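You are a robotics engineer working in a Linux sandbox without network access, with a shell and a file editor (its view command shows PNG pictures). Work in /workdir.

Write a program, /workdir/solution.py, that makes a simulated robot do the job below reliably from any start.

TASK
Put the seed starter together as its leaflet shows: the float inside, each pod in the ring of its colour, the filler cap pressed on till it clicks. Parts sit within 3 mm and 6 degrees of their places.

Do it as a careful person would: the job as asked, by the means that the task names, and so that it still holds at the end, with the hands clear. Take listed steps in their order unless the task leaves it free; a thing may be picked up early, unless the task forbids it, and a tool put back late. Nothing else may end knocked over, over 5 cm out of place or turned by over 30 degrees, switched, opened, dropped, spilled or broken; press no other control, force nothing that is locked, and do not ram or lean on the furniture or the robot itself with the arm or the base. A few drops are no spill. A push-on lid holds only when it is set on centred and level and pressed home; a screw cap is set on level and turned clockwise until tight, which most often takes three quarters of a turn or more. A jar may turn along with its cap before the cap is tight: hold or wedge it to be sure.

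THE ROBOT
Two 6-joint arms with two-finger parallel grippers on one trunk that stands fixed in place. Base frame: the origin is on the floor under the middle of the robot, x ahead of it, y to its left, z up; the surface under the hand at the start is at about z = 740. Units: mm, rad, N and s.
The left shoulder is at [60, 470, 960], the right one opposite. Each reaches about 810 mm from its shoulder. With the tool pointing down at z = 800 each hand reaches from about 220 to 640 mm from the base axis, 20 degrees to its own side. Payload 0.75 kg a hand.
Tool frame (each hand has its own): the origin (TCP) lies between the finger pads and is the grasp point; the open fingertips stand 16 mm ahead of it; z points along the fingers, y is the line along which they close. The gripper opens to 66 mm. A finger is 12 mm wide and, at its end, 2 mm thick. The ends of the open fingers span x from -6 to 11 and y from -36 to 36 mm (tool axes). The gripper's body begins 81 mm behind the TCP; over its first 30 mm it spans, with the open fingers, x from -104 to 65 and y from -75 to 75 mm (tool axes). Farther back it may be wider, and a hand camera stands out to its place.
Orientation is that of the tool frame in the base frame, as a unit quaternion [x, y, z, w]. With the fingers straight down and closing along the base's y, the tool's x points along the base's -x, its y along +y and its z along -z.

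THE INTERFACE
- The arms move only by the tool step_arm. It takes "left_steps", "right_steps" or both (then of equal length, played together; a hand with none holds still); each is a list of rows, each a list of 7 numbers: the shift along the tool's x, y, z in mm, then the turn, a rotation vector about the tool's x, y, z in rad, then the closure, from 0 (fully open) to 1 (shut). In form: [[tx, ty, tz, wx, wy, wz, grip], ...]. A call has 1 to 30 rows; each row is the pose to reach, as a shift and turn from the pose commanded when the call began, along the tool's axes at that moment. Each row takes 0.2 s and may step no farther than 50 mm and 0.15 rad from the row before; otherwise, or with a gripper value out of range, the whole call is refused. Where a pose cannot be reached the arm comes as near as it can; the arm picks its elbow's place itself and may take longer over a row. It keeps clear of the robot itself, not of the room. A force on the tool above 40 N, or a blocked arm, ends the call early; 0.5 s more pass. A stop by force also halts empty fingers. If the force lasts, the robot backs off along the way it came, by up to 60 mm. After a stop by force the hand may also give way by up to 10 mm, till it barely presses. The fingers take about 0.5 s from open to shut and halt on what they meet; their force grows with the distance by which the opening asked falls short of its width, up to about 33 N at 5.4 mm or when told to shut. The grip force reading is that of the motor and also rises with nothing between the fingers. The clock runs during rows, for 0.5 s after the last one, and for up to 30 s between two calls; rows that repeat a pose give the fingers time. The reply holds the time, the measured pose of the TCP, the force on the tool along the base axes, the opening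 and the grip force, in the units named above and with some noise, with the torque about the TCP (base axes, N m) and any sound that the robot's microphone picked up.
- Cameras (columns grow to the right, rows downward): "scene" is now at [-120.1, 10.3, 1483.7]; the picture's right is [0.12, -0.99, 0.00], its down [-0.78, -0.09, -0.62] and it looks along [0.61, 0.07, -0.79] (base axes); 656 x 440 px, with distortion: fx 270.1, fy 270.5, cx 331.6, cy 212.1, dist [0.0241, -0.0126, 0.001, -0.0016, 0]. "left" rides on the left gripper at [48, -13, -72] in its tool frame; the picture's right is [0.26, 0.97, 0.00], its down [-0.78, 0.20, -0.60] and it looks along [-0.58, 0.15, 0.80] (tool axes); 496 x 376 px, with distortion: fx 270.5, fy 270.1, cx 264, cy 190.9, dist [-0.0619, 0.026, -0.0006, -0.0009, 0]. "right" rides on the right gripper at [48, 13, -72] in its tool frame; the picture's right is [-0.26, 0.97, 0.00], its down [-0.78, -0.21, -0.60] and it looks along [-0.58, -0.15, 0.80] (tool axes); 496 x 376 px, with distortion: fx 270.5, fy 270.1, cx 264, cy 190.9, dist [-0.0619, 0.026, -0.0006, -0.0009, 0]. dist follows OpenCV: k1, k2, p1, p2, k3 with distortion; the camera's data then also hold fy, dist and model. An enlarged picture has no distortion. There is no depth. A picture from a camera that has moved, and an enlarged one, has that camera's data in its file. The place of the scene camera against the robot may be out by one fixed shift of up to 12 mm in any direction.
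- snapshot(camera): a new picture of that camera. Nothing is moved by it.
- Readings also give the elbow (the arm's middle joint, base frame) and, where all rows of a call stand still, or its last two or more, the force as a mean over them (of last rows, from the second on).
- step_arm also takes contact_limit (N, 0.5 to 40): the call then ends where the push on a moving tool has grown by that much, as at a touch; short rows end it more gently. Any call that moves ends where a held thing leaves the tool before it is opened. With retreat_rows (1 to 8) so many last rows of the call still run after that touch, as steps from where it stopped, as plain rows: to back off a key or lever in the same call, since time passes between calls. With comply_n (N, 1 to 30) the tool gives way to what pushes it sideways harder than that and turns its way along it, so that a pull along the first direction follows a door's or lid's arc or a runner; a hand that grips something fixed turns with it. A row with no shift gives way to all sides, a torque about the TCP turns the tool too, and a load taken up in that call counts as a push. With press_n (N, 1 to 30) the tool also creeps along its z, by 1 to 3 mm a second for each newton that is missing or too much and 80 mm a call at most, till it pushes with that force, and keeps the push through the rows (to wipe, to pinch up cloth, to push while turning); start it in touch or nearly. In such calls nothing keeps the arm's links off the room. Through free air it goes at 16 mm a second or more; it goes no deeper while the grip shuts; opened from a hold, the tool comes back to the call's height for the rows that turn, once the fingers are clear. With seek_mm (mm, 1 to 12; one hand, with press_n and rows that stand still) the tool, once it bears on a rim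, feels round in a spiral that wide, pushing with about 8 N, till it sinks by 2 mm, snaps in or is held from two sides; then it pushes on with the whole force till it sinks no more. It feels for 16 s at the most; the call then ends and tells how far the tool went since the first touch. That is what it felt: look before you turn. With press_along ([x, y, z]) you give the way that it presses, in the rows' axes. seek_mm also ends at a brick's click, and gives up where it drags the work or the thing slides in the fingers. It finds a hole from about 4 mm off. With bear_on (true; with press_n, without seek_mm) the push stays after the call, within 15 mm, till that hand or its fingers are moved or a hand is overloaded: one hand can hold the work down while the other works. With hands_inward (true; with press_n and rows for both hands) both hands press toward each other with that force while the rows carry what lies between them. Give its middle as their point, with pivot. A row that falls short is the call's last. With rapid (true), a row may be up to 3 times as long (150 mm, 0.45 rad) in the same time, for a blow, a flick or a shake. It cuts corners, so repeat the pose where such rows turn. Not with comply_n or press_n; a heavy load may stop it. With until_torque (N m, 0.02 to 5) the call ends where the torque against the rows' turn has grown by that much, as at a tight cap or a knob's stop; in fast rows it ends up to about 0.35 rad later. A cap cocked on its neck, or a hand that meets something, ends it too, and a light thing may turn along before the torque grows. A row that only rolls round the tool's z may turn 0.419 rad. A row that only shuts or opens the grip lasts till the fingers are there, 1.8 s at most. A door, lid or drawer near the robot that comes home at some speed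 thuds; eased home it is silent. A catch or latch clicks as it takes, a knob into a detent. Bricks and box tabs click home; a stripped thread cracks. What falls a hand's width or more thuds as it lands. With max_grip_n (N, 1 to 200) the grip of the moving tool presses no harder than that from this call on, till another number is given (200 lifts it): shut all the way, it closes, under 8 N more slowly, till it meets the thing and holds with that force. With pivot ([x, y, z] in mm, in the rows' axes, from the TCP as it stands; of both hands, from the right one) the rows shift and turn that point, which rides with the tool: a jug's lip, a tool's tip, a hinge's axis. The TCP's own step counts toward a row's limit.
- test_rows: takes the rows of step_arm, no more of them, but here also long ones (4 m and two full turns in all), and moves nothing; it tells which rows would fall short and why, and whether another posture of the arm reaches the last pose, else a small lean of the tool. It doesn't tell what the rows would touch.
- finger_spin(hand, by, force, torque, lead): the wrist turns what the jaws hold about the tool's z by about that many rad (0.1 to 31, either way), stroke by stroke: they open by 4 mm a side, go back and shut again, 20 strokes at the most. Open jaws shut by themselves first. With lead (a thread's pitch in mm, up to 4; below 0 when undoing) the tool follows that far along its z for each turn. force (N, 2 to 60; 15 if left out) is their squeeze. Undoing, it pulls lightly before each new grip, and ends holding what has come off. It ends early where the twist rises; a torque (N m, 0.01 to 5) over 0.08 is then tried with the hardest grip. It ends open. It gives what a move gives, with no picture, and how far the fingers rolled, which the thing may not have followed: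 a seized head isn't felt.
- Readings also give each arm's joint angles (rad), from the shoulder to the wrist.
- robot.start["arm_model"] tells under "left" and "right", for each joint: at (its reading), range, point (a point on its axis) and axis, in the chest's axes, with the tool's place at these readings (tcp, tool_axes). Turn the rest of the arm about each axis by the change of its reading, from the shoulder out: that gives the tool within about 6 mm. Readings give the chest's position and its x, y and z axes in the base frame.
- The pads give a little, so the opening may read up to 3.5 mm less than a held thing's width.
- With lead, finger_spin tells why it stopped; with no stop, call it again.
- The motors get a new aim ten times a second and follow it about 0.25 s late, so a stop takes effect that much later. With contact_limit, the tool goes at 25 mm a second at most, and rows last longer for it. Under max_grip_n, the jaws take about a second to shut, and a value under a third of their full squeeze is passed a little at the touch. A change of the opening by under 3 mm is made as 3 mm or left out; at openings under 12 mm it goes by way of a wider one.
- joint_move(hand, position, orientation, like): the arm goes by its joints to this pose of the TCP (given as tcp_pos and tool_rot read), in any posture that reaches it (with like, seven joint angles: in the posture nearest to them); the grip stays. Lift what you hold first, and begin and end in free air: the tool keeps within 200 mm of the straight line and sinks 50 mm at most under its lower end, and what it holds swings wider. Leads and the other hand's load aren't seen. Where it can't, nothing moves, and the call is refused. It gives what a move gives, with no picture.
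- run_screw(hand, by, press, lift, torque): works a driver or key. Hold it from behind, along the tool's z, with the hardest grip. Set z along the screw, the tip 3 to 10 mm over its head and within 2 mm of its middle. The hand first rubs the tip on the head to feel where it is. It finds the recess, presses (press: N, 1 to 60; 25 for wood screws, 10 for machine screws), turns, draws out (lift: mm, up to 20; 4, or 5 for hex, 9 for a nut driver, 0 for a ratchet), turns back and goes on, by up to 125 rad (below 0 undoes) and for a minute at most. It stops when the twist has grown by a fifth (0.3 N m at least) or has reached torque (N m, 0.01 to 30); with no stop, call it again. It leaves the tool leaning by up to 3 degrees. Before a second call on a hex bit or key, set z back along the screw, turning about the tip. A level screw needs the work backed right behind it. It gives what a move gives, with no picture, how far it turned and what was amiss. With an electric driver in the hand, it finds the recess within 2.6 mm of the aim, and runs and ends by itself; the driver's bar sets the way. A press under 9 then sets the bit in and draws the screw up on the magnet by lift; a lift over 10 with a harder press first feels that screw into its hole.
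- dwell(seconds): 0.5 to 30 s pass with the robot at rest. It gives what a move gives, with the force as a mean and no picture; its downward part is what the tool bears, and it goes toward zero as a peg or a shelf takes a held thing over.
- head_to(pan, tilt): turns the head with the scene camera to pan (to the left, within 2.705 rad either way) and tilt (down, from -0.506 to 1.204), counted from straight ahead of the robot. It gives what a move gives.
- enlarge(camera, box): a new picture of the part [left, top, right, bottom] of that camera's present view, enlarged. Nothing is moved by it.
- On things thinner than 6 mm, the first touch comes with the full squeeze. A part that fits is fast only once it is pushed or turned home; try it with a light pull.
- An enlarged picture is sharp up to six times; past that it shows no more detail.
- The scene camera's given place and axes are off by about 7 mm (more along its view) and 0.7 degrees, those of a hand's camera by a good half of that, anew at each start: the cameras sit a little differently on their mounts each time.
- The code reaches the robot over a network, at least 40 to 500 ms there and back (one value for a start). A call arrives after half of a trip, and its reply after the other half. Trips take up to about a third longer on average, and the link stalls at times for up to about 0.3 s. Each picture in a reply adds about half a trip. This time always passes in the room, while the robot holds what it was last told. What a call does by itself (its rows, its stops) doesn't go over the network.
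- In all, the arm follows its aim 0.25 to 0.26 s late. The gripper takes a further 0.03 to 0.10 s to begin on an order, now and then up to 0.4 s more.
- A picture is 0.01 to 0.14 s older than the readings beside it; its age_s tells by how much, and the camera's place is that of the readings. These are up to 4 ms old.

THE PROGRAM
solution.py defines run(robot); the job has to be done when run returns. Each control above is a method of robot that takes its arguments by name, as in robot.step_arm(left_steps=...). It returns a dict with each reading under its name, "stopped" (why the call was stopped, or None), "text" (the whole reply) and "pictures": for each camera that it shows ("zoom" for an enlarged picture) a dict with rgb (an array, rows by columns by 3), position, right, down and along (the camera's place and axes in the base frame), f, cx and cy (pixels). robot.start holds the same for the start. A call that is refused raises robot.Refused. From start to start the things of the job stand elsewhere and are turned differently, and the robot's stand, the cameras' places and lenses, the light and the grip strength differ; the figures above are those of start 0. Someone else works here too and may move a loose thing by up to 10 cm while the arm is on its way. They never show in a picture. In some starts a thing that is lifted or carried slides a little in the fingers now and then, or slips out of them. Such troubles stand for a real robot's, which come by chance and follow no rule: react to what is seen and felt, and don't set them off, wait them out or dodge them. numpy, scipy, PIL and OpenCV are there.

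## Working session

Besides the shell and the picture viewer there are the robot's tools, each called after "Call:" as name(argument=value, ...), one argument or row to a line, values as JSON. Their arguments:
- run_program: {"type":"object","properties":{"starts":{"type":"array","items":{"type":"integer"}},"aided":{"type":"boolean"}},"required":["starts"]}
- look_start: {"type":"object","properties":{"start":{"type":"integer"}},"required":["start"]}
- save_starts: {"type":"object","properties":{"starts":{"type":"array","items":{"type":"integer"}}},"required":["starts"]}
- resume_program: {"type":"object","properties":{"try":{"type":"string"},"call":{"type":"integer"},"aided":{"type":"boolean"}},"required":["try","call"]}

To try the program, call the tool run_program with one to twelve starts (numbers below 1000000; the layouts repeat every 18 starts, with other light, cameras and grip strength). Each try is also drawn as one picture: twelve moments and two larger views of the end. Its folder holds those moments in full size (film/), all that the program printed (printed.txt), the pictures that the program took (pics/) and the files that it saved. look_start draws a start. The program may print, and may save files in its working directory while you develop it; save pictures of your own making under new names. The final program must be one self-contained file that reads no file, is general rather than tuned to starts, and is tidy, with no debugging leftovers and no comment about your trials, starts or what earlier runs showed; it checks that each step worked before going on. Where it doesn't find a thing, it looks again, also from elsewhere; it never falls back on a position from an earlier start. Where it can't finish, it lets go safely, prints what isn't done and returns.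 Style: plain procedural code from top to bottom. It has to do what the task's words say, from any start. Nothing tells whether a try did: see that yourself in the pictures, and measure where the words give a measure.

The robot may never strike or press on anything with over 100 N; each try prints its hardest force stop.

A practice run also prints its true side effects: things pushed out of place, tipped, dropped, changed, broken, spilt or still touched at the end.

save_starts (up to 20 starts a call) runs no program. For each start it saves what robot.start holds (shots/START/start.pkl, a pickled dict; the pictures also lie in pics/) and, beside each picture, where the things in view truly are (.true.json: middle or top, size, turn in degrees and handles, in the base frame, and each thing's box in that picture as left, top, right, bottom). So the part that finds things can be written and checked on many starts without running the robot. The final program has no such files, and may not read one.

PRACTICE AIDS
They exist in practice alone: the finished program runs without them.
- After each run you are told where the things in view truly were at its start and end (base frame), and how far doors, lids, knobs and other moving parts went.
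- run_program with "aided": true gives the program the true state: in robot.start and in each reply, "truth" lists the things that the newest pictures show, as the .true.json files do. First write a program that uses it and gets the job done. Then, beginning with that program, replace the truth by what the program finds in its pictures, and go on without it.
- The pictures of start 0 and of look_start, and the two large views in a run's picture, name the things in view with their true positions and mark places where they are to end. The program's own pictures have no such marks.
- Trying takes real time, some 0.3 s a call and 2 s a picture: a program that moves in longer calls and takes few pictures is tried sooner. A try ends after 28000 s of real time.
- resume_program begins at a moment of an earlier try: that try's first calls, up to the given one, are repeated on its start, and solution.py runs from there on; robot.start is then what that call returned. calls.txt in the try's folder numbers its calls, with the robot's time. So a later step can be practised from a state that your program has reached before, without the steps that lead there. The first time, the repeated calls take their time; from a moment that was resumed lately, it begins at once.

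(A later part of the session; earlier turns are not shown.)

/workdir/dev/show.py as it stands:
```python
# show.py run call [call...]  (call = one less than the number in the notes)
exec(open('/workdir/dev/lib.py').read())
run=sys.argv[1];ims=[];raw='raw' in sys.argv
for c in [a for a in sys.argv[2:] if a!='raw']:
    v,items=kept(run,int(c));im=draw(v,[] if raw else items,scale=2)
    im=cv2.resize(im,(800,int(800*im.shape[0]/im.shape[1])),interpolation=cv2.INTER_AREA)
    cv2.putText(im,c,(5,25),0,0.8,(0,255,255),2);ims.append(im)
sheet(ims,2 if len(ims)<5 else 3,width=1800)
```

Call:
run_program(
  starts=[31,32,33,34,35,36,37,38,39,40,41,42],
)

```text
start 31: the program ran to its end; ended at 881 s after 680 calls; force stops 0; side effects: none; picture: runs/022_start31/film.png
truly, at the start (base frame, mm): seed starter tank middle [568.0, 14.0, 782.0], turned -83.0 degrees; level float middle [440.0, -362.0, 790.0], turned -70.0 degrees; grow deck middle [401.0, 349.0, 754.0], turned -104.0 degrees; red seed pod middle [667.0, -308.0, 785.0], turned -94.0 degrees; pod dome middle [382.0, -174.0, 755.0], turned -94.0 degrees; blue seed pod middle [595.0, -371.0, 785.0], turned -94.0 degrees; pod dome middle [455.0, -266.0, 755.0], turned -101.0 degrees; yellow seed pod middle [672.0, -240.0, 785.0], turned -94.0 degrees; pod dome middle [324.0, -280.0, 755.0], turned -81.0 degrees; yellow seed pod middle [599.0, -303.0, 785.0], turned -94.0 degrees; pod dome middle [506.0, -190.0, 755.0], turned -93.0 degrees; red seed pod middle [604.0, -235.0, 785.0], turned -94.0 degrees; pod dome middle [521.0, -258.0, 755.0], turned -100.0 degrees; blue seed pod middle [662.0, -376.0, 785.0], turned -94.0 degrees; pod dome middle [520.0, -339.0, 755.0], turned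 -99.0 degrees; lamp post middle [644.0, -439.0, 847.0], turned -94.0 degrees
truly, at the end (base frame, mm): seed starter tank middle [328.0, 15.0, 782.0], turned -88.0 degrees; level float middle [353.0, -84.0, 798.0], turned -109.0 degrees; grow deck middle [308.0, 14.0, 831.0], turned -88.0 degrees; red seed pod middle [265.0, 49.0, 816.0], turned -54.0 degrees; pod dome middle [262.0, 115.0, 851.0], turned -124.0 degrees; blue seed pod middle [349.0, 51.0, 816.0], turned 17.0 degrees; pod dome middle [349.0, 52.0, 852.0], turned 1.0 degrees; yellow seed pod middle [351.0, -13.0, 815.0], turned 22.0 degrees; pod dome middle [348.0, 118.0, 851.0], turned 9.0 degrees; yellow seed pod middle [263.0, 115.0, 815.0], turned -36.0 degrees; pod dome middle [267.0, -16.0, 852.0], turned -52.0 degrees; red seed pod middle [348.0, 118.0, 815.0], turned -19.0 degrees; pod dome middle [351.0, -13.0, 851.0], turned -33.0 degrees; blue seed pod middle [267.0, -16.0, 816.0], turned -17.0 degrees; pod dome middle [266.0, 48.0, 852.0], turned -25.0 degrees; lamp post middle [411.0, 17.0, 883.0], turned -88.0 degrees
Done.

start 32: the program ran to its end; ended at 925 s after 813 calls; force stops 0; side effects: none; picture: runs/022_start32/film.png
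truly, at the start (base frame, mm): seed starter tank middle [568.0, 30.0, 782.0], turned -93.0 degrees; level float middle [540.0, -376.0, 790.0], turned -95.0 degrees; grow deck middle [456.0, 342.0, 754.0], turned -85.0 degrees; red seed pod middle [676.0, -253.0, 785.0], turned -90.0 degrees; pod dome middle [409.0, -126.0, 755.0], turned -58.0 degrees; blue seed pod middle [607.0, -320.0, 785.0], turned -90.0 degrees; pod dome middle [360.0, -214.0, 755.0], turned -92.0 degrees; yellow seed pod middle [676.0, -185.0, 785.0], turned -90.0 degrees; pod dome middle [333.0, -316.0, 755.0], turned -62.0 degrees; yellow seed pod middle [608.0, -252.0, 785.0], turned -90.0 degrees; pod dome middle [479.0, -163.0, 755.0], turned -92.0 degrees; red seed pod middle [608.0, -184.0, 785.0], turned -90.0 degrees; pod dome middle [506.0, -263.0, 755.0], turned -66.0 degrees; blue seed pod middle [675.0, -321.0, 785.0], turned -90.0 degrees; pod dome middle [434.0, -341.0, 755.0], turned -68.0 degrees; lamp post middle [661.0, -385.0, 847.0], turned -90.0 degrees
truly, at the end (base frame, mm): seed starter tank middle [335.0, 9.0, 782.0], turned -89.0 degrees; level float middle [358.0, -91.0, 798.0], turned -54.0 degrees; grow deck middle [315.0, 8.0, 831.0], turned -89.0 degrees; red seed pod middle [273.0, 44.0, 816.0], turned -59.0 degrees; pod dome middle [273.0, 44.0, 852.0], turned -15.0 degrees; blue seed pod middle [357.0, 46.0, 816.0], turned -12.0 degrees; pod dome middle [357.0, 48.0, 852.0], turned -131.0 degrees; yellow seed pod middle [358.0, -20.0, 815.0], turned 12.0 degrees; pod dome middle [355.0, 112.0, 851.0], turned 40.0 degrees; yellow seed pod middle [271.0, 110.0, 815.0], turned -49.0 degrees; pod dome middle [359.0, -21.0, 851.0], turned 116.0 degrees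; red seed pod middle [355.0, 112.0, 815.0], turned -28.0 degrees; pod dome middle [274.0, -22.0, 852.0], turned 156.0 degrees; blue seed pod middle [274.0, -22.0, 816.0], turned -49.0 degrees; pod dome middle [271.0, 111.0, 851.0], turned 48.0 degrees; lamp post middle [418.0, 11.0, 883.0], turned -89.0 degrees
Setback: the right arm was stopped: stopped in row 1 (right hand): the held thing left the tool; the commanded pose is now the measured one
Setback: the left hand is held up by something
Setback: the left hand is held up by something
Done.

start 33: the program ran to its end; ended at 1090 s after 706 calls; force stops 0; side effects: none; picture: runs/022_start33/film.png
truly, at the start (base frame, mm): seed starter tank middle [530.0, 15.0, 782.0], turned -89.0 degrees; level float middle [506.0, -431.0, 790.0], turned -71.0 degrees; grow deck middle [359.0, 337.0, 754.0], turned -74.0 degrees; red seed pod middle [671.0, -299.0, 785.0], turned -88.0 degrees; pod dome middle [454.0, -194.0, 755.0], turned -100.0 degrees; blue seed pod middle [606.0, -370.0, 785.0], turned -88.0 degrees; pod dome middle [388.0, -217.0, 755.0], turned -76.0 degrees; yellow seed pod middle [669.0, -231.0, 785.0], turned -88.0 degrees; pod dome middle [393.0, -298.0, 755.0], turned -117.0 degrees; yellow seed pod middle [603.0, -302.0, 785.0], turned -88.0 degrees; pod dome middle [520.0, -177.0, 755.0], turned -80.0 degrees; red seed pod middle [601.0, -234.0, 785.0], turned -88.0 degrees; pod dome middle [517.0, -269.0, 755.0], turned -99.0 degrees; blue seed pod middle [674.0, -367.0, 785.0], turned -88.0 degrees; pod dome middle [520.0, -346.0, 755.0], turned -122.0 degrees; lamp post middle [662.0, -432.0, 847.0], turned -88.0 degrees
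truly, at the end (base frame, mm): seed starter tank middle [337.0, 25.0, 782.0], turned -89.0 degrees; level float middle [360.0, -75.0, 798.0], turned 143.0 degrees; grow deck middle [317.0, 23.0, 831.0], turned -89.0 degrees; red seed pod middle [274.0, 59.0, 816.0], turned -48.0 degrees; pod dome middle [274.0, 59.0, 852.0], turned -148.0 degrees; blue seed pod middle [358.0, 61.0, 816.0], turned 13.0 degrees; pod dome middle [272.0, 126.0, 851.0], turned -115.0 degrees; yellow seed pod middle [360.0, -5.0, 815.0], turned 23.0 degrees; pod dome middle [357.0, 127.0, 851.0], turned -156.0 degrees; yellow seed pod middle [272.0, 126.0, 815.0], turned -38.0 degrees; pod dome middle [276.0, -7.0, 852.0], turned -68.0 degrees; red seed pod middle [356.0, 127.0, 815.0], turned -18.0 degrees; pod dome middle [360.0, -5.0, 851.0], turned -45.0 degrees; blue seed pod middle [276.0, -7.0, 816.0], turned -37.0 degrees; pod dome middle [359.0, 62.0, 852.0], turned -14.0 degrees; lamp post middle [420.0, 26.0, 883.0], turned -89.0 degrees
Setback: the right arm was stopped: stopped in row 4 (right hand): the held thing left the tool; the commanded pose is now the measured one
Setback: the right arm was stopped: stopped in row 4 (right hand): the held thing left the tool; the commanded pose is now the measured one
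Setback: the left hand is held up by something
Done.

start 34: the program ran to its end; ended at 882 s after 731 calls; force stops 0; side effects: none; picture: runs/022_start34/film.png
truly, at the start (base frame, mm): seed starter tank middle [530.0, 26.0, 782.0], turned -91.0 degrees; level float middle [425.0, -362.0, 790.0], turned -70.0 degrees; grow deck middle [402.0, 334.0, 754.0], turned -88.0 degrees; red seed pod middle [670.0, -299.0, 785.0], turned -94.0 degrees; pod dome middle [367.0, -163.0, 755.0], turned -122.0 degrees; blue seed pod middle [597.0, -363.0, 785.0], turned -94.0 degrees; pod dome middle [407.0, -265.0, 755.0], turned -93.0 degrees; yellow seed pod middle [674.0, -231.0, 785.0], turned -94.0 degrees; pod dome middle [335.0, -319.0, 755.0], turned -94.0 degrees; yellow seed pod middle [602.0, -295.0, 785.0], turned -94.0 degrees; pod dome middle [477.0, -195.0, 755.0], turned -99.0 degrees; red seed pod middle [606.0, -227.0, 785.0], turned -94.0 degrees; pod dome middle [514.0, -267.0, 755.0], turned -90.0 degrees; blue seed pod middle [665.0, -367.0, 785.0], turned -94.0 degrees; pod dome middle [490.0, -341.0, 755.0], turned -66.0 degrees; lamp post middle [647.0, -430.0, 847.0], turned -94.0 degrees
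truly, at the end (base frame, mm): seed starter tank middle [341.0, 28.0, 782.0], turned -89.0 degrees; level float middle [364.0, -72.0, 798.0], turned 72.0 degrees; grow deck middle [322.0, 29.0, 831.0], turned -89.0 degrees; red seed pod middle [280.0, 66.0, 816.0], turned -49.0 degrees; pod dome middle [364.0, 66.0, 852.0], turned 179.0 degrees; blue seed pod middle [363.0, 66.0, 816.0], turned 12.0 degrees; pod dome middle [278.0, 131.0, 851.0], turned -123.0 degrees; yellow seed pod middle [365.0, 1.0, 815.0], turned -120.0 degrees; pod dome middle [364.0, 133.0, 851.0], turned -134.0 degrees; yellow seed pod middle [278.0, 131.0, 815.0], turned -38.0 degrees; pod dome middle [282.0, -2.0, 852.0], turned 1.0 degrees; red seed pod middle [363.0, 133.0, 815.0], turned -19.0 degrees; pod dome middle [364.0, 1.0, 851.0], turned -41.0 degrees; blue seed pod middle [281.0, -1.0, 816.0], turned -84.0 degrees; pod dome middle [280.0, 66.0, 852.0], turned 25.0 degrees; lamp post middle [424.0, 30.0, 883.0], turned -89.0 degrees
Setback: the blue pod does not go home
Done.

start 35: the program ran to its end; ended at 833 s after 637 calls; force stops 0; side effects: none; picture: runs/022_start35/film.png
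truly, at the start (base frame, mm): seed starter tank middle [528.0, 16.0, 782.0], turned -95.0 degrees; level float middle [507.0, -451.0, 790.0], turned -77.0 degrees; grow deck middle [382.0, 343.0, 754.0], turned -92.0 degrees; red seed pod middle [666.0, -293.0, 785.0], turned -90.0 degrees; pod dome middle [347.0, -62.0, 755.0], turned -81.0 degrees; blue seed pod middle [598.0, -361.0, 785.0], turned -90.0 degrees; pod dome middle [390.0, -200.0, 755.0], turned -98.0 degrees; yellow seed pod middle [667.0, -225.0, 785.0], turned -90.0 degrees; pod dome middle [453.0, -330.0, 755.0], turned -82.0 degrees; yellow seed pod middle [598.0, -293.0, 785.0], turned -90.0 degrees; pod dome middle [507.0, -176.0, 755.0], turned -86.0 degrees; red seed pod middle [599.0, -225.0, 785.0], turned -90.0 degrees; pod dome middle [519.0, -250.0, 755.0], turned -65.0 degrees; blue seed pod middle [666.0, -361.0, 785.0], turned -90.0 degrees; pod dome middle [518.0, -352.0, 755.0], turned -88.0 degrees; lamp post middle [651.0, -425.0, 847.0], turned -90.0 degrees
truly, at the end (base frame, mm): seed starter tank middle [338.0, 9.0, 782.0], turned -88.0 degrees; level float middle [363.0, -90.0, 798.0], turned 147.0 degrees; grow deck middle [318.0, 8.0, 831.0], turned -88.0 degrees; red seed pod middle [275.0, 43.0, 816.0], turned -47.0 degrees; pod dome middle [209.0, -202.0, 755.0], turned 157.0 degrees; blue seed pod middle [358.0, 46.0, 816.0], turned 13.0 degrees; pod dome middle [273.0, 110.0, 851.0], turned -135.0 degrees; yellow seed pod middle [361.0, -19.0, 815.0], turned 23.0 degrees; pod dome middle [356.0, 113.0, 851.0], turned 30.0 degrees; yellow seed pod middle [272.0, 109.0, 815.0], turned -38.0 degrees; pod dome middle [362.0, -19.0, 851.0], turned -42.0 degrees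; red seed pod middle [356.0, 112.0, 815.0], turned -28.0 degrees; pod dome middle [275.0, 43.0, 852.0], turned 17.0 degrees; blue seed pod middle [277.0, -23.0, 816.0], turned -36.0 degrees; pod dome middle [358.0, 47.0, 852.0], turned -105.0 degrees; lamp post middle [652.0, -425.0, 847.0], turned -89.0 degrees
Setback: the dome is not where it was
Setback: no dome can be taken to its place
Setback: no dome can be taken to its place
Setback: no dome can be taken to its place
Setback: no dome can be taken to its place
Setback: no dome can be taken to its place
Setback: no dome can be taken to its place
Setback: no dome can be taken to its place
Not done: dome, post, lamp

start 36: the program ran to its end; ended at 1162 s after 695 calls; force stops 0; side effects: none; picture: runs/022_start36/film.png
truly, at the start (base frame, mm): seed starter tank middle [515.0, 39.0, 782.0], turned -92.0 degrees; level float middle [514.0, -439.0, 790.0], turned -103.0 degrees; grow deck middle [448.0, 371.0, 754.0], turned -72.0 degrees; red seed pod middle [667.0, -244.0, 785.0], turned -94.0 degrees; pod dome middle [453.0, -148.0, 755.0], turned -92.0 degrees; blue seed pod middle [594.0, -306.0, 785.0], turned -94.0 degrees; pod dome middle [423.0, -213.0, 755.0], turned -98.0 degrees; yellow seed pod middle [672.0, -176.0, 785.0], turned -94.0 degrees; pod dome middle [452.0, -328.0, 755.0], turned -94.0 degrees; yellow seed pod middle [599.0, -238.0, 785.0], turned -94.0 degrees; pod dome middle [518.0, -185.0, 755.0], turned -90.0 degrees; red seed pod middle [604.0, -171.0, 785.0], turned -94.0 degrees; pod dome middle [495.0, -252.0, 755.0], turned -86.0 degrees; blue seed pod middle [662.0, -311.0, 785.0], turned -94.0 degrees; pod dome middle [520.0, -348.0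, 755.0], turned -89.0 degrees; lamp post middle [643.0, -374.0, 847.0], turned -94.0 degrees
truly, at the end (base frame, mm): seed starter tank middle [337.0, 8.0, 782.0], turned -88.0 degrees; level float middle [363.0, -91.0, 798.0], turned -60.0 degrees; grow deck middle [318.0, 6.0, 831.0], turned -88.0 degrees; red seed pod middle [274.0, 42.0, 816.0], turned -57.0 degrees; pod dome middle [356.0, 109.0, 851.0], turned 89.0 degrees; blue seed pod middle [358.0, 44.0, 816.0], turned 12.0 degrees; pod dome middle [359.0, 44.0, 852.0], turned -136.0 degrees; yellow seed pod middle [361.0, -22.0, 815.0], turned 11.0 degrees; pod dome middle [272.0, 107.0, 851.0], turned 27.0 degrees; yellow seed pod middle [272.0, 107.0, 815.0], turned -49.0 degrees; pod dome middle [277.0, -25.0, 852.0], turned -107.0 degrees; red seed pod middle [356.0, 110.0, 815.0], turned -28.0 degrees; pod dome middle [361.0, -22.0, 851.0], turned -35.0 degrees; blue seed pod middle [277.0, -24.0, 816.0], turned -35.0 degrees; pod dome middle [275.0, 42.0, 852.0], turned 12.0 degrees; lamp post middle [421.0, 10.0, 883.0], turned -88.0 degrees
Setback: the left hand is held up by something
Done.

start 37: the program ran to its end; ended at 848 s after 731 calls; force stops 0; side effects: none; picture: runs/022_start37/film.png
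truly, at the start (base frame, mm): seed starter tank middle [552.0, 34.0, 782.0], turned -89.0 degrees; level float middle [510.0, -457.0, 790.0], turned -108.0 degrees; grow deck middle [408.0, 348.0, 754.0], turned -86.0 degrees; red seed pod middle [667.0, -297.0, 785.0], turned -94.0 degrees; pod dome middle [384.0, -75.0, 755.0], turned -77.0 degrees; blue seed pod middle [595.0, -360.0, 785.0], turned -94.0 degrees; pod dome middle [333.0, -238.0, 755.0], turned -54.0 degrees; yellow seed pod middle [672.0, -229.0, 785.0], turned -94.0 degrees; pod dome middle [429.0, -339.0, 755.0], turned -79.0 degrees; yellow seed pod middle [600.0, -292.0, 785.0], turned -94.0 degrees; pod dome middle [424.0, -193.0, 755.0], turned -111.0 degrees; red seed pod middle [605.0, -224.0, 785.0], turned -94.0 degrees; pod dome middle [515.0, -268.0, 755.0], turned -95.0 degrees; blue seed pod middle [663.0, -365.0, 785.0], turned -94.0 degrees; pod dome middle [508.0, -338.0, 755.0], turned -89.0 degrees; lamp post middle [644.0, -428.0, 847.0], turned -94.0 degrees
truly, at the end (base frame, mm): seed starter tank middle [335.0, 25.0, 782.0], turned -87.0 degrees; level float middle [359.0, -74.0, 798.0], turned 21.0 degrees; grow deck middle [315.0, 23.0, 831.0], turned -87.0 degrees; red seed pod middle [271.0, 57.0, 816.0], turned -50.0 degrees; pod dome middle [274.0, -7.0, 852.0], turned -40.0 degrees; blue seed pod middle [355.0, 62.0, 816.0], turned 8.0 degrees; pod dome middle [352.0, 128.0, 851.0], turned -102.0 degrees; yellow seed pod middle [358.0, -5.0, 815.0], turned -120.0 degrees; pod dome middle [268.0, 125.0, 851.0], turned -97.0 degrees; yellow seed pod middle [268.0, 124.0, 815.0], turned -18.0 degrees; pod dome middle [355.0, 62.0, 852.0], turned -149.0 degrees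; red seed pod middle [352.0, 128.0, 815.0], turned -27.0 degrees; pod dome middle [357.0, -5.0, 851.0], turned -112.0 degrees; blue seed pod middle [275.0, -8.0, 816.0], turned -37.0 degrees; pod dome middle [271.0, 57.0, 852.0], turned -82.0 degrees; lamp post middle [418.0, 28.0, 883.0], turned -87.0 degrees
Setback: the right arm was stopped: stopped in row 4 (right hand): the held thing left the tool; the commanded pose is now the measured one
Setback: the left arm was stopped: stopped in row 6 (left hand): the held thing left the tool; the commanded pose is now the measured one
Done.

start 38: the program ran to its end; ended at 1114 s after 755 calls; force stops 0; side effects: none; picture: runs/022_start38/film.png
truly, at the start (base frame, mm): seed starter tank middle [531.0, 20.0, 782.0], turned -94.0 degrees; level float middle [459.0, -356.0, 790.0], turned -73.0 degrees; grow deck middle [467.0, 386.0, 754.0], turned -88.0 degrees; red seed pod middle [676.0, -254.0, 785.0], turned -90.0 degrees; pod dome middle [440.0, -172.0, 755.0], turned -81.0 degrees; blue seed pod middle [608.0, -321.0, 785.0], turned -90.0 degrees; pod dome middle [349.0, -248.0, 755.0], turned -82.0 degrees; yellow seed pod middle [677.0, -186.0, 785.0], turned -90.0 degrees; pod dome middle [360.0, -343.0, 755.0], turned -69.0 degrees; yellow seed pod middle [608.0, -253.0, 785.0], turned -90.0 degrees; pod dome middle [511.0, -199.0, 755.0], turned -84.0 degrees; red seed pod middle [609.0, -185.0, 785.0], turned -90.0 degrees; pod dome middle [468.0, -265.0, 755.0], turned -75.0 degrees; blue seed pod middle [676.0, -322.0, 785.0], turned -90.0 degrees; pod dome middle [535.0, -351.0, 755.0], turned -118.0 degrees; lamp post middle [661.0, -385.0, 847.0], turned -90.0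 degrees
truly, at the end (base frame, mm): seed starter tank middle [334.0, 20.0, 782.0], turned -89.0 degrees; level float middle [357.0, -80.0, 798.0], turned 137.0 degrees; grow deck middle [314.0, 18.0, 831.0], turned -89.0 degrees; red seed pod middle [271.0, 55.0, 816.0], turned -50.0 degrees; pod dome middle [272.0, 56.0, 852.0], turned -113.0 degrees; blue seed pod middle [356.0, 56.0, 816.0], turned 12.0 degrees; pod dome middle [270.0, 122.0, 851.0], turned -114.0 degrees; yellow seed pod middle [357.0, -10.0, 815.0], turned 11.0 degrees; pod dome middle [355.0, 123.0, 851.0], turned 46.0 degrees; yellow seed pod middle [270.0, 121.0, 815.0], turned -50.0 degrees; pod dome middle [272.0, -12.0, 852.0], turned -49.0 degrees; red seed pod middle [355.0, 123.0, 815.0], turned -28.0 degrees; pod dome middle [356.0, 56.0, 852.0], turned -104.0 degrees; blue seed pod middle [272.0, -12.0, 816.0], turned -33.0 degrees; pod dome middle [357.0, -10.0, 851.0], turned -73.0 degrees; lamp post middle [417.0, 22.0, 883.0], turned -89.0 degrees
Setback: the deck does not sit right
Setback: the right arm was stopped: stopped in row 4 (right hand): the held thing left the tool; the commanded pose is now the measured one
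Done.

start 39: the program ran to its end; ended at 1018 s after 733 calls; force stops 0; side effects: none; picture: runs/022_start39/film.png
truly, at the start (base frame, mm): seed starter tank middle [538.0, 21.0, 782.0], turned -100.0 degrees; level float middle [516.0, -430.0, 790.0], turned -67.0 degrees; grow deck middle [406.0, 370.0, 754.0], turned -73.0 degrees; red seed pod middle [677.0, -267.0, 785.0], turned -91.0 degrees; pod dome middle [337.0, -78.0, 755.0], turned -71.0 degrees; blue seed pod middle [608.0, -333.0, 785.0], turned -91.0 degrees; pod dome middle [360.0, -181.0, 755.0], turned -64.0 degrees; yellow seed pod middle [678.0, -199.0, 785.0], turned -91.0 degrees; pod dome middle [388.0, -302.0, 755.0], turned -75.0 degrees; yellow seed pod middle [609.0, -265.0, 785.0], turned -91.0 degrees; pod dome middle [483.0, -197.0, 755.0], turned -92.0 degrees; red seed pod middle [610.0, -197.0, 785.0], turned -91.0 degrees; pod dome middle [484.0, -269.0, 755.0], turned -86.0 degrees; blue seed pod middle [676.0, -335.0, 785.0], turned -91.0 degrees; pod dome middle [515.0, -335.0, 755.0], turned -72.0 degrees; lamp post middle [661.0, -398.0, 847.0], turned -91.0 degrees
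truly, at the end (base frame, mm): seed starter tank middle [335.0, 22.0, 782.0], turned -88.0 degrees; level float middle [358.0, -78.0, 798.0], turned -26.0 degrees; grow deck middle [315.0, 20.0, 831.0], turned -88.0 degrees; red seed pod middle [271.0, 56.0, 816.0], turned -58.0 degrees; pod dome middle [353.0, 124.0, 851.0], turned 1.0 degrees; blue seed pod middle [355.0, 58.0, 816.0], turned 9.0 degrees; pod dome middle [355.0, 57.0, 852.0], turned -112.0 degrees; yellow seed pod middle [358.0, -8.0, 815.0], turned 11.0 degrees; pod dome middle [270.0, 121.0, 851.0], turned 36.0 degrees; yellow seed pod middle [270.0, 121.0, 815.0], turned -38.0 degrees; pod dome middle [274.0, -10.0, 852.0], turned 12.0 degrees; red seed pod middle [353.0, 124.0, 815.0], turned -19.0 degrees; pod dome middle [272.0, 57.0, 852.0], turned -106.0 degrees; blue seed pod middle [274.0, -10.0, 816.0], turned -36.0 degrees; pod dome middle [358.0, -8.0, 851.0], turned 9.0 degrees; lamp post middle [418.0, 24.0, 883.0], turned -88.0 degrees
Setback: the dome is not where it was
Done.

start 40: the program ran to its end; ended at 465 s after 408 calls; force stops 0; side effects: ss deck is still touched; picture: runs/022_start40/film.png
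truly, at the start (base frame, mm): seed starter tank middle [497.0, 13.0, 782.0], turned -87.0 degrees; level float middle [532.0, -433.0, 790.0], turned -97.0 degrees; grow deck middle [466.0, 345.0, 754.0], turned -78.0 degrees; red seed pod middle [667.0, -302.0, 785.0], turned -92.0 degrees; pod dome middle [391.0, -197.0, 755.0], turned -81.0 degrees; blue seed pod middle [597.0, -368.0, 785.0], turned -92.0 degrees; pod dome middle [456.0, -213.0, 755.0], turned -89.0 degrees; yellow seed pod middle [669.0, -234.0, 785.0], turned -92.0 degrees; pod dome middle [414.0, -329.0, 755.0], turned -62.0 degrees; yellow seed pod middle [599.0, -300.0, 785.0], turned -92.0 degrees; pod dome middle [520.0, -184.0, 755.0], turned -95.0 degrees; red seed pod middle [601.0, -232.0, 785.0], turned -92.0 degrees; pod dome middle [519.0, -252.0, 755.0], turned -100.0 degrees; blue seed pod middle [665.0, -370.0, 785.0], turned -92.0 degrees; pod dome middle [515.0, -353.0, 755.0], turned -82.0 degrees; lamp post middle [649.0, -434.0, 847.0], turned -92.0 degrees
truly, at the end (base frame, mm): seed starter tank middle [333.0, 27.0, 782.0], turned -85.0 degrees; level float middle [381.0, -80.0, 799.0], turned 131.0 degrees; grow deck middle [312.0, 28.0, 861.0], turned -85.0 degrees; red seed pod middle [667.0, -302.0, 785.0], turned -92.0 degrees; pod dome middle [391.0, -197.0, 755.0], turned -81.0 degrees; blue seed pod middle [597.0, -368.0, 785.0], turned -92.0 degrees; pod dome middle [456.0, -213.0, 755.0], turned -89.0 degrees; yellow seed pod middle [669.0, -234.0, 785.0], turned -92.0 degrees; pod dome middle [414.0, -329.0, 755.0], turned -62.0 degrees; yellow seed pod middle [599.0, -300.0, 785.0], turned -92.0 degrees; pod dome middle [520.0, -184.0, 755.0], turned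 -95.0 degrees; red seed pod middle [601.0, -232.0, 785.0], turned -92.0 degrees; pod dome middle [519.0, -252.0, 755.0], turned -100.0 degrees; blue seed pod middle [665.0, -370.0, 785.0], turned -92.0 degrees; pod dome middle [515.0, -353.0, 755.0], turned -82.0 degrees; lamp post middle [649.0, -434.0, 847.0], turned -92.0 degrees
Setback: the deck cannot be lined up with its seat
Setback: the left hand is held up by something
Setback: the left hand is held up by something
Setback: the left hand is held up by something
Setback: the left hand is held up by something
Setback: the left hand is held up by something
Setback: the deck cannot be lined up with its seat
Setback: the left hand is held up by something
Not done: deck, cap, red pod, yellow pod, blue pod, red pod, yellow pod, blue pod, dome, dome, dome, dome, dome, dome, post, lamp

start 41: the program ran to its end; ended at 1181 s after 844 calls; force stops 0; side effects: none; picture: runs/022_start41/film.png
truly, at the start (base frame, mm): seed starter tank middle [509.0, 18.0, 782.0], turned -80.0 degrees; level float middle [489.0, -344.0, 790.0], turned -103.0 degrees; grow deck middle [475.0, 383.0, 754.0], turned -84.0 degrees; red seed pod middle [661.0, -284.0, 785.0], turned -88.0 degrees; pod dome middle [428.0, -190.0, 755.0], turned -96.0 degrees; blue seed pod middle [595.0, -355.0, 785.0], turned -88.0 degrees; pod dome middle [449.0, -256.0, 755.0], turned -100.0 degrees; yellow seed pod middle [658.0, -216.0, 785.0], turned -88.0 degrees; pod dome middle [331.0, -339.0, 755.0], turned -63.0 degrees; yellow seed pod middle [593.0, -287.0, 785.0], turned -88.0 degrees; pod dome middle [519.0, -193.0, 755.0], turned -96.0 degrees; red seed pod middle [590.0, -219.0, 785.0], turned -88.0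 degrees; pod dome middle [522.0, -268.0, 755.0], turned -96.0 degrees; blue seed pod middle [663.0, -352.0, 785.0], turned -88.0 degrees; pod dome middle [428.0, -323.0, 755.0], turned -76.0 degrees; lamp post middle [652.0, -417.0, 847.0], turned -88.0 degrees
truly, at the end (base frame, mm): seed starter tank middle [328.0, 22.0, 782.0], turned -89.0 degrees; level float middle [352.0, -78.0, 798.0], turned 98.0 degrees; grow deck middle [308.0, 20.0, 831.0], turned -89.0 degrees; red seed pod middle [266.0, 57.0, 816.0], turned -59.0 degrees; pod dome middle [266.0, 57.0, 852.0], turned -134.0 degrees; blue seed pod middle [349.0, 58.0, 816.0], turned 10.0 degrees; pod dome middle [350.0, 58.0, 852.0], turned -131.0 degrees; yellow seed pod middle [351.0, -8.0, 815.0], turned 22.0 degrees; pod dome middle [348.0, 125.0, 851.0], turned -102.0 degrees; yellow seed pod middle [264.0, 123.0, 815.0], turned -38.0 degrees; pod dome middle [266.0, -10.0, 852.0], turned -56.0 degrees; red seed pod middle [348.0, 124.0, 815.0], turned 1.0 degrees; pod dome middle [351.0, -9.0, 851.0], turned -25.0 degrees; blue seed pod middle [266.0, -10.0, 816.0], turned -30.0 degrees; pod dome middle [264.0, 124.0, 851.0], turned -95.0 degrees; lamp post middle [413.0, 24.0, 883.0], turned -88.0 degrees
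Setback: the deck does not sit right
Setback: the deck cannot be lined up with its seat
Setback: the left hand's camera does not show the tank as it should
Setback: the deck cannot be lined up with its seat
Setback: no lamp can be taken to its place
Setback: no lamp can be taken to its place
Setback: no lamp can be taken to its place
Setback: no lamp can be taken to its place
Not done: lamp

start 42: the program ran to its end; ended at 1037 s after 678 calls; force stops 0; side effects: none; picture: runs/022_start42/film.png
truly, at the start (base frame, mm): seed starter tank middle [529.0, 25.0, 782.0], turned -89.0 degrees; level float middle [531.0, -279.0, 790.0], turned -77.0 degrees; grow deck middle [430.0, 360.0, 754.0], turned -98.0 degrees; red seed pod middle [667.0, -242.0, 785.0], turned -90.0 degrees; pod dome middle [334.0, -90.0, 755.0], turned -126.0 degrees; blue seed pod middle [599.0, -310.0, 785.0], turned -90.0 degrees; pod dome middle [454.0, -269.0, 755.0], turned -92.0 degrees; yellow seed pod middle [667.0, -174.0, 785.0], turned -90.0 degrees; pod dome middle [351.0, -354.0, 755.0], turned -76.0 degrees; yellow seed pod middle [599.0, -242.0, 785.0], turned -90.0 degrees; pod dome middle [508.0, -193.0, 755.0], turned -109.0 degrees; red seed pod middle [599.0, -174.0, 785.0], turned -90.0 degrees; pod dome middle [389.0, -176.0, 755.0], turned -68.0 degrees; blue seed pod middle [667.0, -310.0, 785.0], turned -90.0 degrees; pod dome middle [520.0, -352.0, 755.0], turned -87.0 degrees; lamp post middle [653.0, -374.0, 847.0], turned -90.0 degrees
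truly, at the end (base frame, mm): seed starter tank middle [335.0, 34.0, 782.0], turned -87.0 degrees; level float middle [360.0, -66.0, 798.0], turned -46.0 degrees; grow deck middle [316.0, 34.0, 831.0], turned -87.0 degrees; red seed pod middle [273.0, 68.0, 816.0], turned -1.0 degrees; pod dome middle [271.0, 134.0, 851.0], turned -175.0 degrees; blue seed pod middle [357.0, 72.0, 816.0], turned 67.0 degrees; pod dome middle [273.0, 68.0, 852.0], turned 2.0 degrees; yellow seed pod middle [359.0, 6.0, 815.0], turned -153.0 degrees; pod dome middle [370.0, 143.0, 853.0], turned 44.0 degrees; yellow seed pod middle [270.0, 134.0, 815.0], turned -98.0 degrees; pod dome middle [276.0, 3.0, 852.0], turned -76.0 degrees; red seed pod middle [353.0, 139.0, 815.0], turned 177.0 degrees; pod dome middle [356.0, 71.0, 852.0], turned -113.0 degrees; blue seed pod middle [275.0, 3.0, 816.0], turned 41.0 degrees; pod dome middle [359.0, 6.0, 851.0], turned -103.0 degrees; lamp post middle [418.0, 38.0, 883.0], turned -87.0 degrees
Done.
```

```bash
cd /workdir; for s in 32 33 36 37 38; do echo == $s; grep -B3 -E "SETBACK" runs/022_start$s/notes.txt | grep -vE "!!|locate|slides" | cut -c1-130; done; grep -h real runs/022*/notes.txt | tr '\n' ' '
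```

```text
== 32
[307 355s] shut blue pod 42.90 12.70
[309 356s] travel right [355.8 54.3 914.0] height 933.77 spare 0 (12 22)
[310 358s] SETBACK the right arm was stopped: stopped in row 1 (right hand): the held thing left the tool; the commanded pose is n
--
[720 834s] look_at lamp [-0.0 0.0 0.0 0.0 0.0 0.0] [0.0 0.0 -0.0 -0.0 -0.0 -0.0] ((0.92 338) (0.00 0))
[720 834s]   settle [-5.8 4.0 0.9 0.5 0.2 0.3]
[721 835s]   settle [-1.4 -0.8 6.8 -0.4 -0.2 -0.3]
[721 835s] SETBACK the left hand is held up by something
--
[732 844s]   settle [-8.1 1.7 -0.5 0.2 0.7 -0.1]
[733 846s]   settle [-2.0 0.3 5.3 -0.2 -0.2 0.1]
[734 846s]   settle [4.4 -0.4 9.3 -0.1 -1.9 -0.2]
[734 846s] SETBACK the left hand is held up by something
== 33
[181 280s]   settle [-1.0 0.4 1.1 0.1 0.1 0.2]
[182 283s] shut red pod 42.50 11.30
[184 286s] SETBACK the right arm was stopped: stopped in row 4 (right hand): the held thing left the tool; the commanded pose is n
--
[199 305s]   settle [0.9 -0.6 0.6 0.0 -0.0 -0.3]
[200 309s] shut red pod 43.00 11.50
[202 312s] SETBACK the right arm was stopped: stopped in row 4 (right hand): the held thing left the tool; the commanded pose is n
--
[656 1015s] look_at lamp [0.0 -0.0 -0.0 -0.0 -0.0 -0.0] [-0.0 0.0 0.0 0.0 0.0 0.0] ((0.94 426) (0.00 0))
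[656 1015s]   settle [0.3 0.6 6.9 0.0 -0.3 0.4]
[657 1017s]   settle [1.5 0.4 7.2 -0.1 -1.0 0.3]
[657 1017s] SETBACK the left hand is held up by something
== 36
[642 1078s]   settle [1.0 0.4 1.8 -0.3 -0.1 0.4]
[643 1079s]   settle [-0.5 -0.8 0.9 -0.2 0.3 -0.0]
[644 1080s]   settle [1.7 -1.1 6.7 -0.6 -0.3 0.2]
[644 1080s] SETBACK the left hand is held up by something
== 37
[320 373s]   settle [-1.1 0.8 0.2 0.1 -0.0 0.0]
[321 376s] shut yellow pod 42.80 12.30
[323 378s] SETBACK the right arm was stopped: stopped in row 4 (right hand): the held thing left the tool; the commanded pose is n
--
[673 779s] travel right [387.8 -157.5 1065.0] height 1049.16 spare 0 (257 172)
[674 784s] travel left [368.1 21.6 1033.4] height 1054.69 spare 0 (20 25)
[675 786s] SETBACK the left arm was stopped: stopped in row 6 (left hand): the held thing left the tool; the commanded pose is now
== 38
[118 182s] observe [-0.2 -1.6 0.9 0.6 0.2 0.8] [-1.1 -0.7 3.7 -0.2 2.8 -0.2] [0.1 0.0 -0.0 -0.0 -0.0 0.0] ((0.73 120) (1.00 267) (
[118 182s] left 1.53 3.70 2.83 [-1.3 -0.8 3.7 -0.2 2.8 -0.3]
[118 182s] SETBACK the deck does not sit right
--
[576 855s]   settle [-0.3 -0.3 -1.3 -0.3 -0.7 0.2]
[577 858s] shut dome 42.00 7.20
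[579 861s] SETBACK the right arm was stopped: stopped in row 4 (right hand): the held thing left the tool; the commanded pose is n
[680 878s] real 1197.90 cpu 137.61 [813 923s] real 1215.61 cpu 154.02 [706 1086s] real 1302.99 cpu 146.52 [731 880s] real 1230.01 cpu 144.34 [637 808s] real 1053.79 cpu 123.69 [695 1157s] real 1334.17 cpu 138.44 [731 847s] real 1149.46 cpu 138.69 [755 1110s] real 1333.92 cpu 152.82 [733 1015s] real 1315.61 cpu 158.41 [408 465s] real 670.40 cpu 82.13 [844 1165s] real 1471.03 cpu 201.15 [678 1033s] real 1285.92 cpu 141.41 
```

```bash
cd /workdir && sed -n '/===== deck/,$p' runs/022_start40/notes.txt | grep -vE "assembly|seated|state|locate" | sed 's/((.*//' | cut -c1-150 | head -70
```

```text
[86 119s] ===== deck
[86 119s] plan deck [462.1 350.9 740.1] 9.02 left 0 10.00
[86 119s] travel left [459.5 359.9 826.6] height 826.62 spare 0 (259 40)
[88 124s] look_at deck [-1.1 1.7 -0.3 0.5 0.1 0.8] [-1.0 1.7 -0.3 0.5 0.2 0.9] 
[90 126s] look_at deck [-0.0 -0.0 -0.0 -0.0 0.0 0.0] [-0.0 -0.0 0.0 0.0 -0.0 -0.0] 
[90 126s]   settle [0.2 -1.0 0.1 0.1 -0.2 0.1]
[92 128s] look_at deck [0.0 0.0 0.0 0.0 0.0 0.0] [-0.0 -0.0 -0.0 -0.0 -0.0 -0.0] 
[92 128s]   settle [-2.5 -0.4 -1.7 -0.0 0.1 -0.1]
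[93 129s]   settle [-2.1 0.9 -0.5 0.0 0.4 0.2]
[94 130s]   settle [1.1 -1.6 0.6 -0.6 -0.3 0.1]
[95 131s]   settle [0.9 -0.1 0.9 -0.1 -0.1 -0.2]
[96 132s] shut deck 13.40 33.30
[98 134s] travel left [322.0 16.6 899.8] height 890.05 spare -1.27 (31 25)
[101 138s]   slides (311)
[101 138s] observe [0.6 1.7 -1.2 -0.0 -0.3 -0.5] [-0.0 -0.0 0.0 -0.0 -0.0 -0.0] [0.1 0.1 -0.0 -0.0 -0.0 0.0] 
[103 141s]   settle [2.0 -0.7 2.2 0.1 -0.0 0.4]
[104 142s]   settle [0.9 -1.6 6.0 -0.4 0.0 0.1]
[105 142s]   settle [-0.3 -1.0 5.6 -0.1 0.3 0.0]
[106 143s]   settle [-0.7 0.1 2.2 0.2 0.5 -0.1]
[108 143s]   slides (337)
[108 143s] observe [0.7 0.2 -0.6 0.4 -0.4 0.2] [-0.0 -0.0 -0.0 -0.0 0.0 -0.0] [-0.0 -0.0 -0.0 -0.0 0.0 -0.0] 
[108 143s] lined [1.9 0.1 2.8 -0.1 0.9 -0.4]
[108 143s]   settle [1.9 0.1 2.8 -0.1 0.9 -0.4]
[109 146s]   settle [0.4 0.1 1.2 0.5 0.2 -0.2]
[111 146s]   slides (335)
[111 146s] observe [-0.0 -0.5 -0.2 -0.3 0.3 -0.1] [0.0 -0.0 -0.0 -0.0 0.0 -0.0] [-0.1 -0.0 -0.0 0.0 -0.0 -0.0] 
[111 146s] lined [11.2 1.1 1.3 0.8 -0.1 -0.1]
[112 149s]   settle [1.1 -0.2 1.2 -0.0 0.2 0.2]
[113 150s]   settle [0.0 -0.1 -1.6 -0.3 0.3 0.2]
[115 150s]   slides (386)
[115 150s] observe [-0.0 -0.0 0.7 -0.1 0.1 -0.1] [0.0 0.0 0.0 -0.0 0.0 0.0] [-0.1 0.0 -0.0 0.0 -0.0 0.0] 
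[115 150s] lined [8.1 0.2 -2.3 -0.2 0.1 0.2]
[116 152s]   settle [1.2 -0.4 1.0 -0.5 -0.1 0.4]
[117 153s]   settle [0.7 -0.0 1.0 -0.4 -0.0 0.3]
[119 153s]   slides (375)
[119 153s] observe [0.1 0.0 0.2 0.1 0.0 -0.0] [-0.0 0.0 0.0 0.0 0.0 -0.0] [-0.0 -0.0 -0.0 0.0 -0.0 0.0] 
[119 153s] lined [7.5 0.1 0.8 -0.4 -0.1 0.3]
[120 156s]   settle [1.6 -0.1 1.7 -0.0 -0.1 0.5]
[121 157s]   settle [-0.1 0.2 -1.7 -0.2 -0.1 0.2]
[123 157s]   slides (369)
[123 157s] observe [-0.2 0.2 0.1 0.0 0.0 -0.1] [-0.0 0.0 -0.0 0.0 -0.0 -0.0] [-0.1 0.0 -0.0 0.0 -0.0 0.0] 
[123 157s] lined [7.1 0.2 -1.8 -0.3 -0.1 0.3]
[124 160s]   settle [0.7 1.1 1.0 -0.1 -0.1 0.5]
[125 160s]   settle [-0.8 1.1 0.8 -0.0 0.2 0.0]
[126 161s]   settle [-0.5 0.7 0.9 -0.1 0.1 0.0]
[128 161s]   slides (362)
[128 161s] observe [0.1 -0.2 -0.3 0.0 -0.0 0.2] [-0.0 -0.0 -0.0 -0.0 -0.0 -0.0] [-0.2 -0.0 0.0 -0.0 -0.0 -0.1] 
[128 161s] lined [5.9 1.2 1.2 -0.1 0.2 -0.2]
[128 161s] SETBACK the deck cannot be lined up with its seat
[129 165s] travel left [465.4 479.1 1043.5] height 889.18 spare 0 (14 189)
[136 169s] found tank [321.3 18.7 739.4] 2.11 0.80 486 0.60
[136 169s] ===== deck
[136 169s] travel left [322.2 16.9 899.1] height 899.09 spare 0 (189 25)
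[139 176s]   slides (310)
[139 176s] observe [0.6 1.7 -1.2 -0.1 -0.3 -0.4] [-0.0 -0.0 -0.0 -0.0 -0.0 -0.0] [0.1 -0.0 -0.0 -0.0 -0.0 0.0] 
[141 180s]   settle [-1.1 1.1 -4.2 0.1 0.3 0.1]
[142 181s]   settle [-0.5 1.5 -1.2 0.4 0.4 0.2]
[143 182s]   settle [-0.2 1.1 -1.0 0.4 0.4 0.3]
[144 183s]   settle [0.5 -0.9 -0.9 -0.1 -0.1 0.2]
[145 183s]   settle [0.4 -0.8 -0.9 -0.1 -0.1 0.2]
[146 184s]   settle [0.3 -0.5 -0.9 -0.1 -0.1 0.1]
[148 184s]   slides (320)
[148 184s] observe [0.4 -0.4 0.1 -0.0 -0.2 -0.0] [-0.0 -0.0 -0.0 -0.0 0.0 -0.0] [0.2 -0.1 0.0 0.0 -0.0 -0.1] 
[148 184s] lined [-1.8 1.0 -1.2 6.1 1.9 -0.4]
[149 188s]   settle [-1.9 1.2 -3.1 0.6 0.5 0.1]
[150 188s]   settle [-1.8 1.5 -2.3 0.4 0.3 0.1]
[151 189s]   settle [-1.2 0.2 -1.7 -0.0 0.1 0.1]
[152 190s]   settle [-0.9 -0.0 -1.4 -0.2 -0.2 0.1]
[154 190s]   slides (139 199 199 200 200 200 200 200 200 204 200 202 198 199 199 200 200 200)
[154 190s] observe [-0.4 2.5 0.0 0.0 -0.2 0.6] [-0.0 0.0 0.0 -0.0 0.0 0.0] [0.0 -0.1 0.0 0.0 -0.0 -0.0] 
```

```bash
cd /workdir && sed -n '/===== deck/,$p' runs/022_start40/notes.txt | grep -E "assembly|locate|observe" | cut -c1-220 | head -14; python3 dev/show.py 022_start40 106 107 109 110 && echo ok
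```

```text
[88 124s] locate 1 [3.5 0.8] [0.6 -1.3 -0.5 -0.3 -0.3 -0.6] 0.78 402
[90 126s] locate 1 [2.0 0.6] [0.8 -0.1 -0.1 -0.1 0.0 0.0] 0.83 409
[92 128s] locate 1 [1.6 0.5] [0.6 0.4 0.3 0.0 -0.0 -0.0] 0.90 410
[100 138s] assembly [0.3 0.2 -0.1 0.0 -0.0 0.1] 0.70 0.71 False
[101 138s] locate 1 [2.5 0.7] [-1.0 -0.8 1.6 -1.1 0.1 -0.7] 0.80 4
[101 138s] observe [0.6 1.7 -1.2 -0.0 -0.3 -0.5] [-0.0 -0.0 0.0 -0.0 -0.0 -0.0] [0.1 0.1 -0.0 -0.0 -0.0 0.0] ((0.81 346) (0.92 638) (0.00 0) (0.71 181))
[107 143s] assembly [3.3 0.2 -0.0 0.0 -0.0 -0.1] 0.42 0.60 True
[108 143s] locate 8 [2.2 0.7] [3.2 0.6 2.5 0.1 1.4 -0.2] 0.84 43
[108 143s] observe [0.7 0.2 -0.6 0.4 -0.4 0.2] [-0.0 -0.0 -0.0 -0.0 0.0 -0.0] [-0.0 -0.0 -0.0 -0.0 0.0 -0.0] ((0.87 374) (0.92 632) (0.44 11) (0.61 229))
[110 146s] assembly [10.9 0.4 -0.0 -0.0 -0.0 0.1] 0.56 0.66 True
[111 146s] locate 8 [1.0 0.4] [0.2 0.9 0.7 -0.5 0.1 -0.4] 0.51 40
[111 146s] observe [-0.0 -0.5 -0.2 -0.3 0.3 -0.1] [0.0 -0.0 -0.0 -0.0 0.0 -0.0] [-0.1 -0.0 -0.0 0.0 -0.0 -0.0] ((0.86 368) (0.90 619) (0.11 3) (0.57 87))
[114 150s] assembly [8.1 0.3 -0.0 0.0 -0.0 -0.0] 0.33 0.57 True
[115 150s] locate 2 [1.3 0.4] [-0.1 -0.2 0.5 -0.2 -0.1 -0.1] 0.53 18
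ok
```

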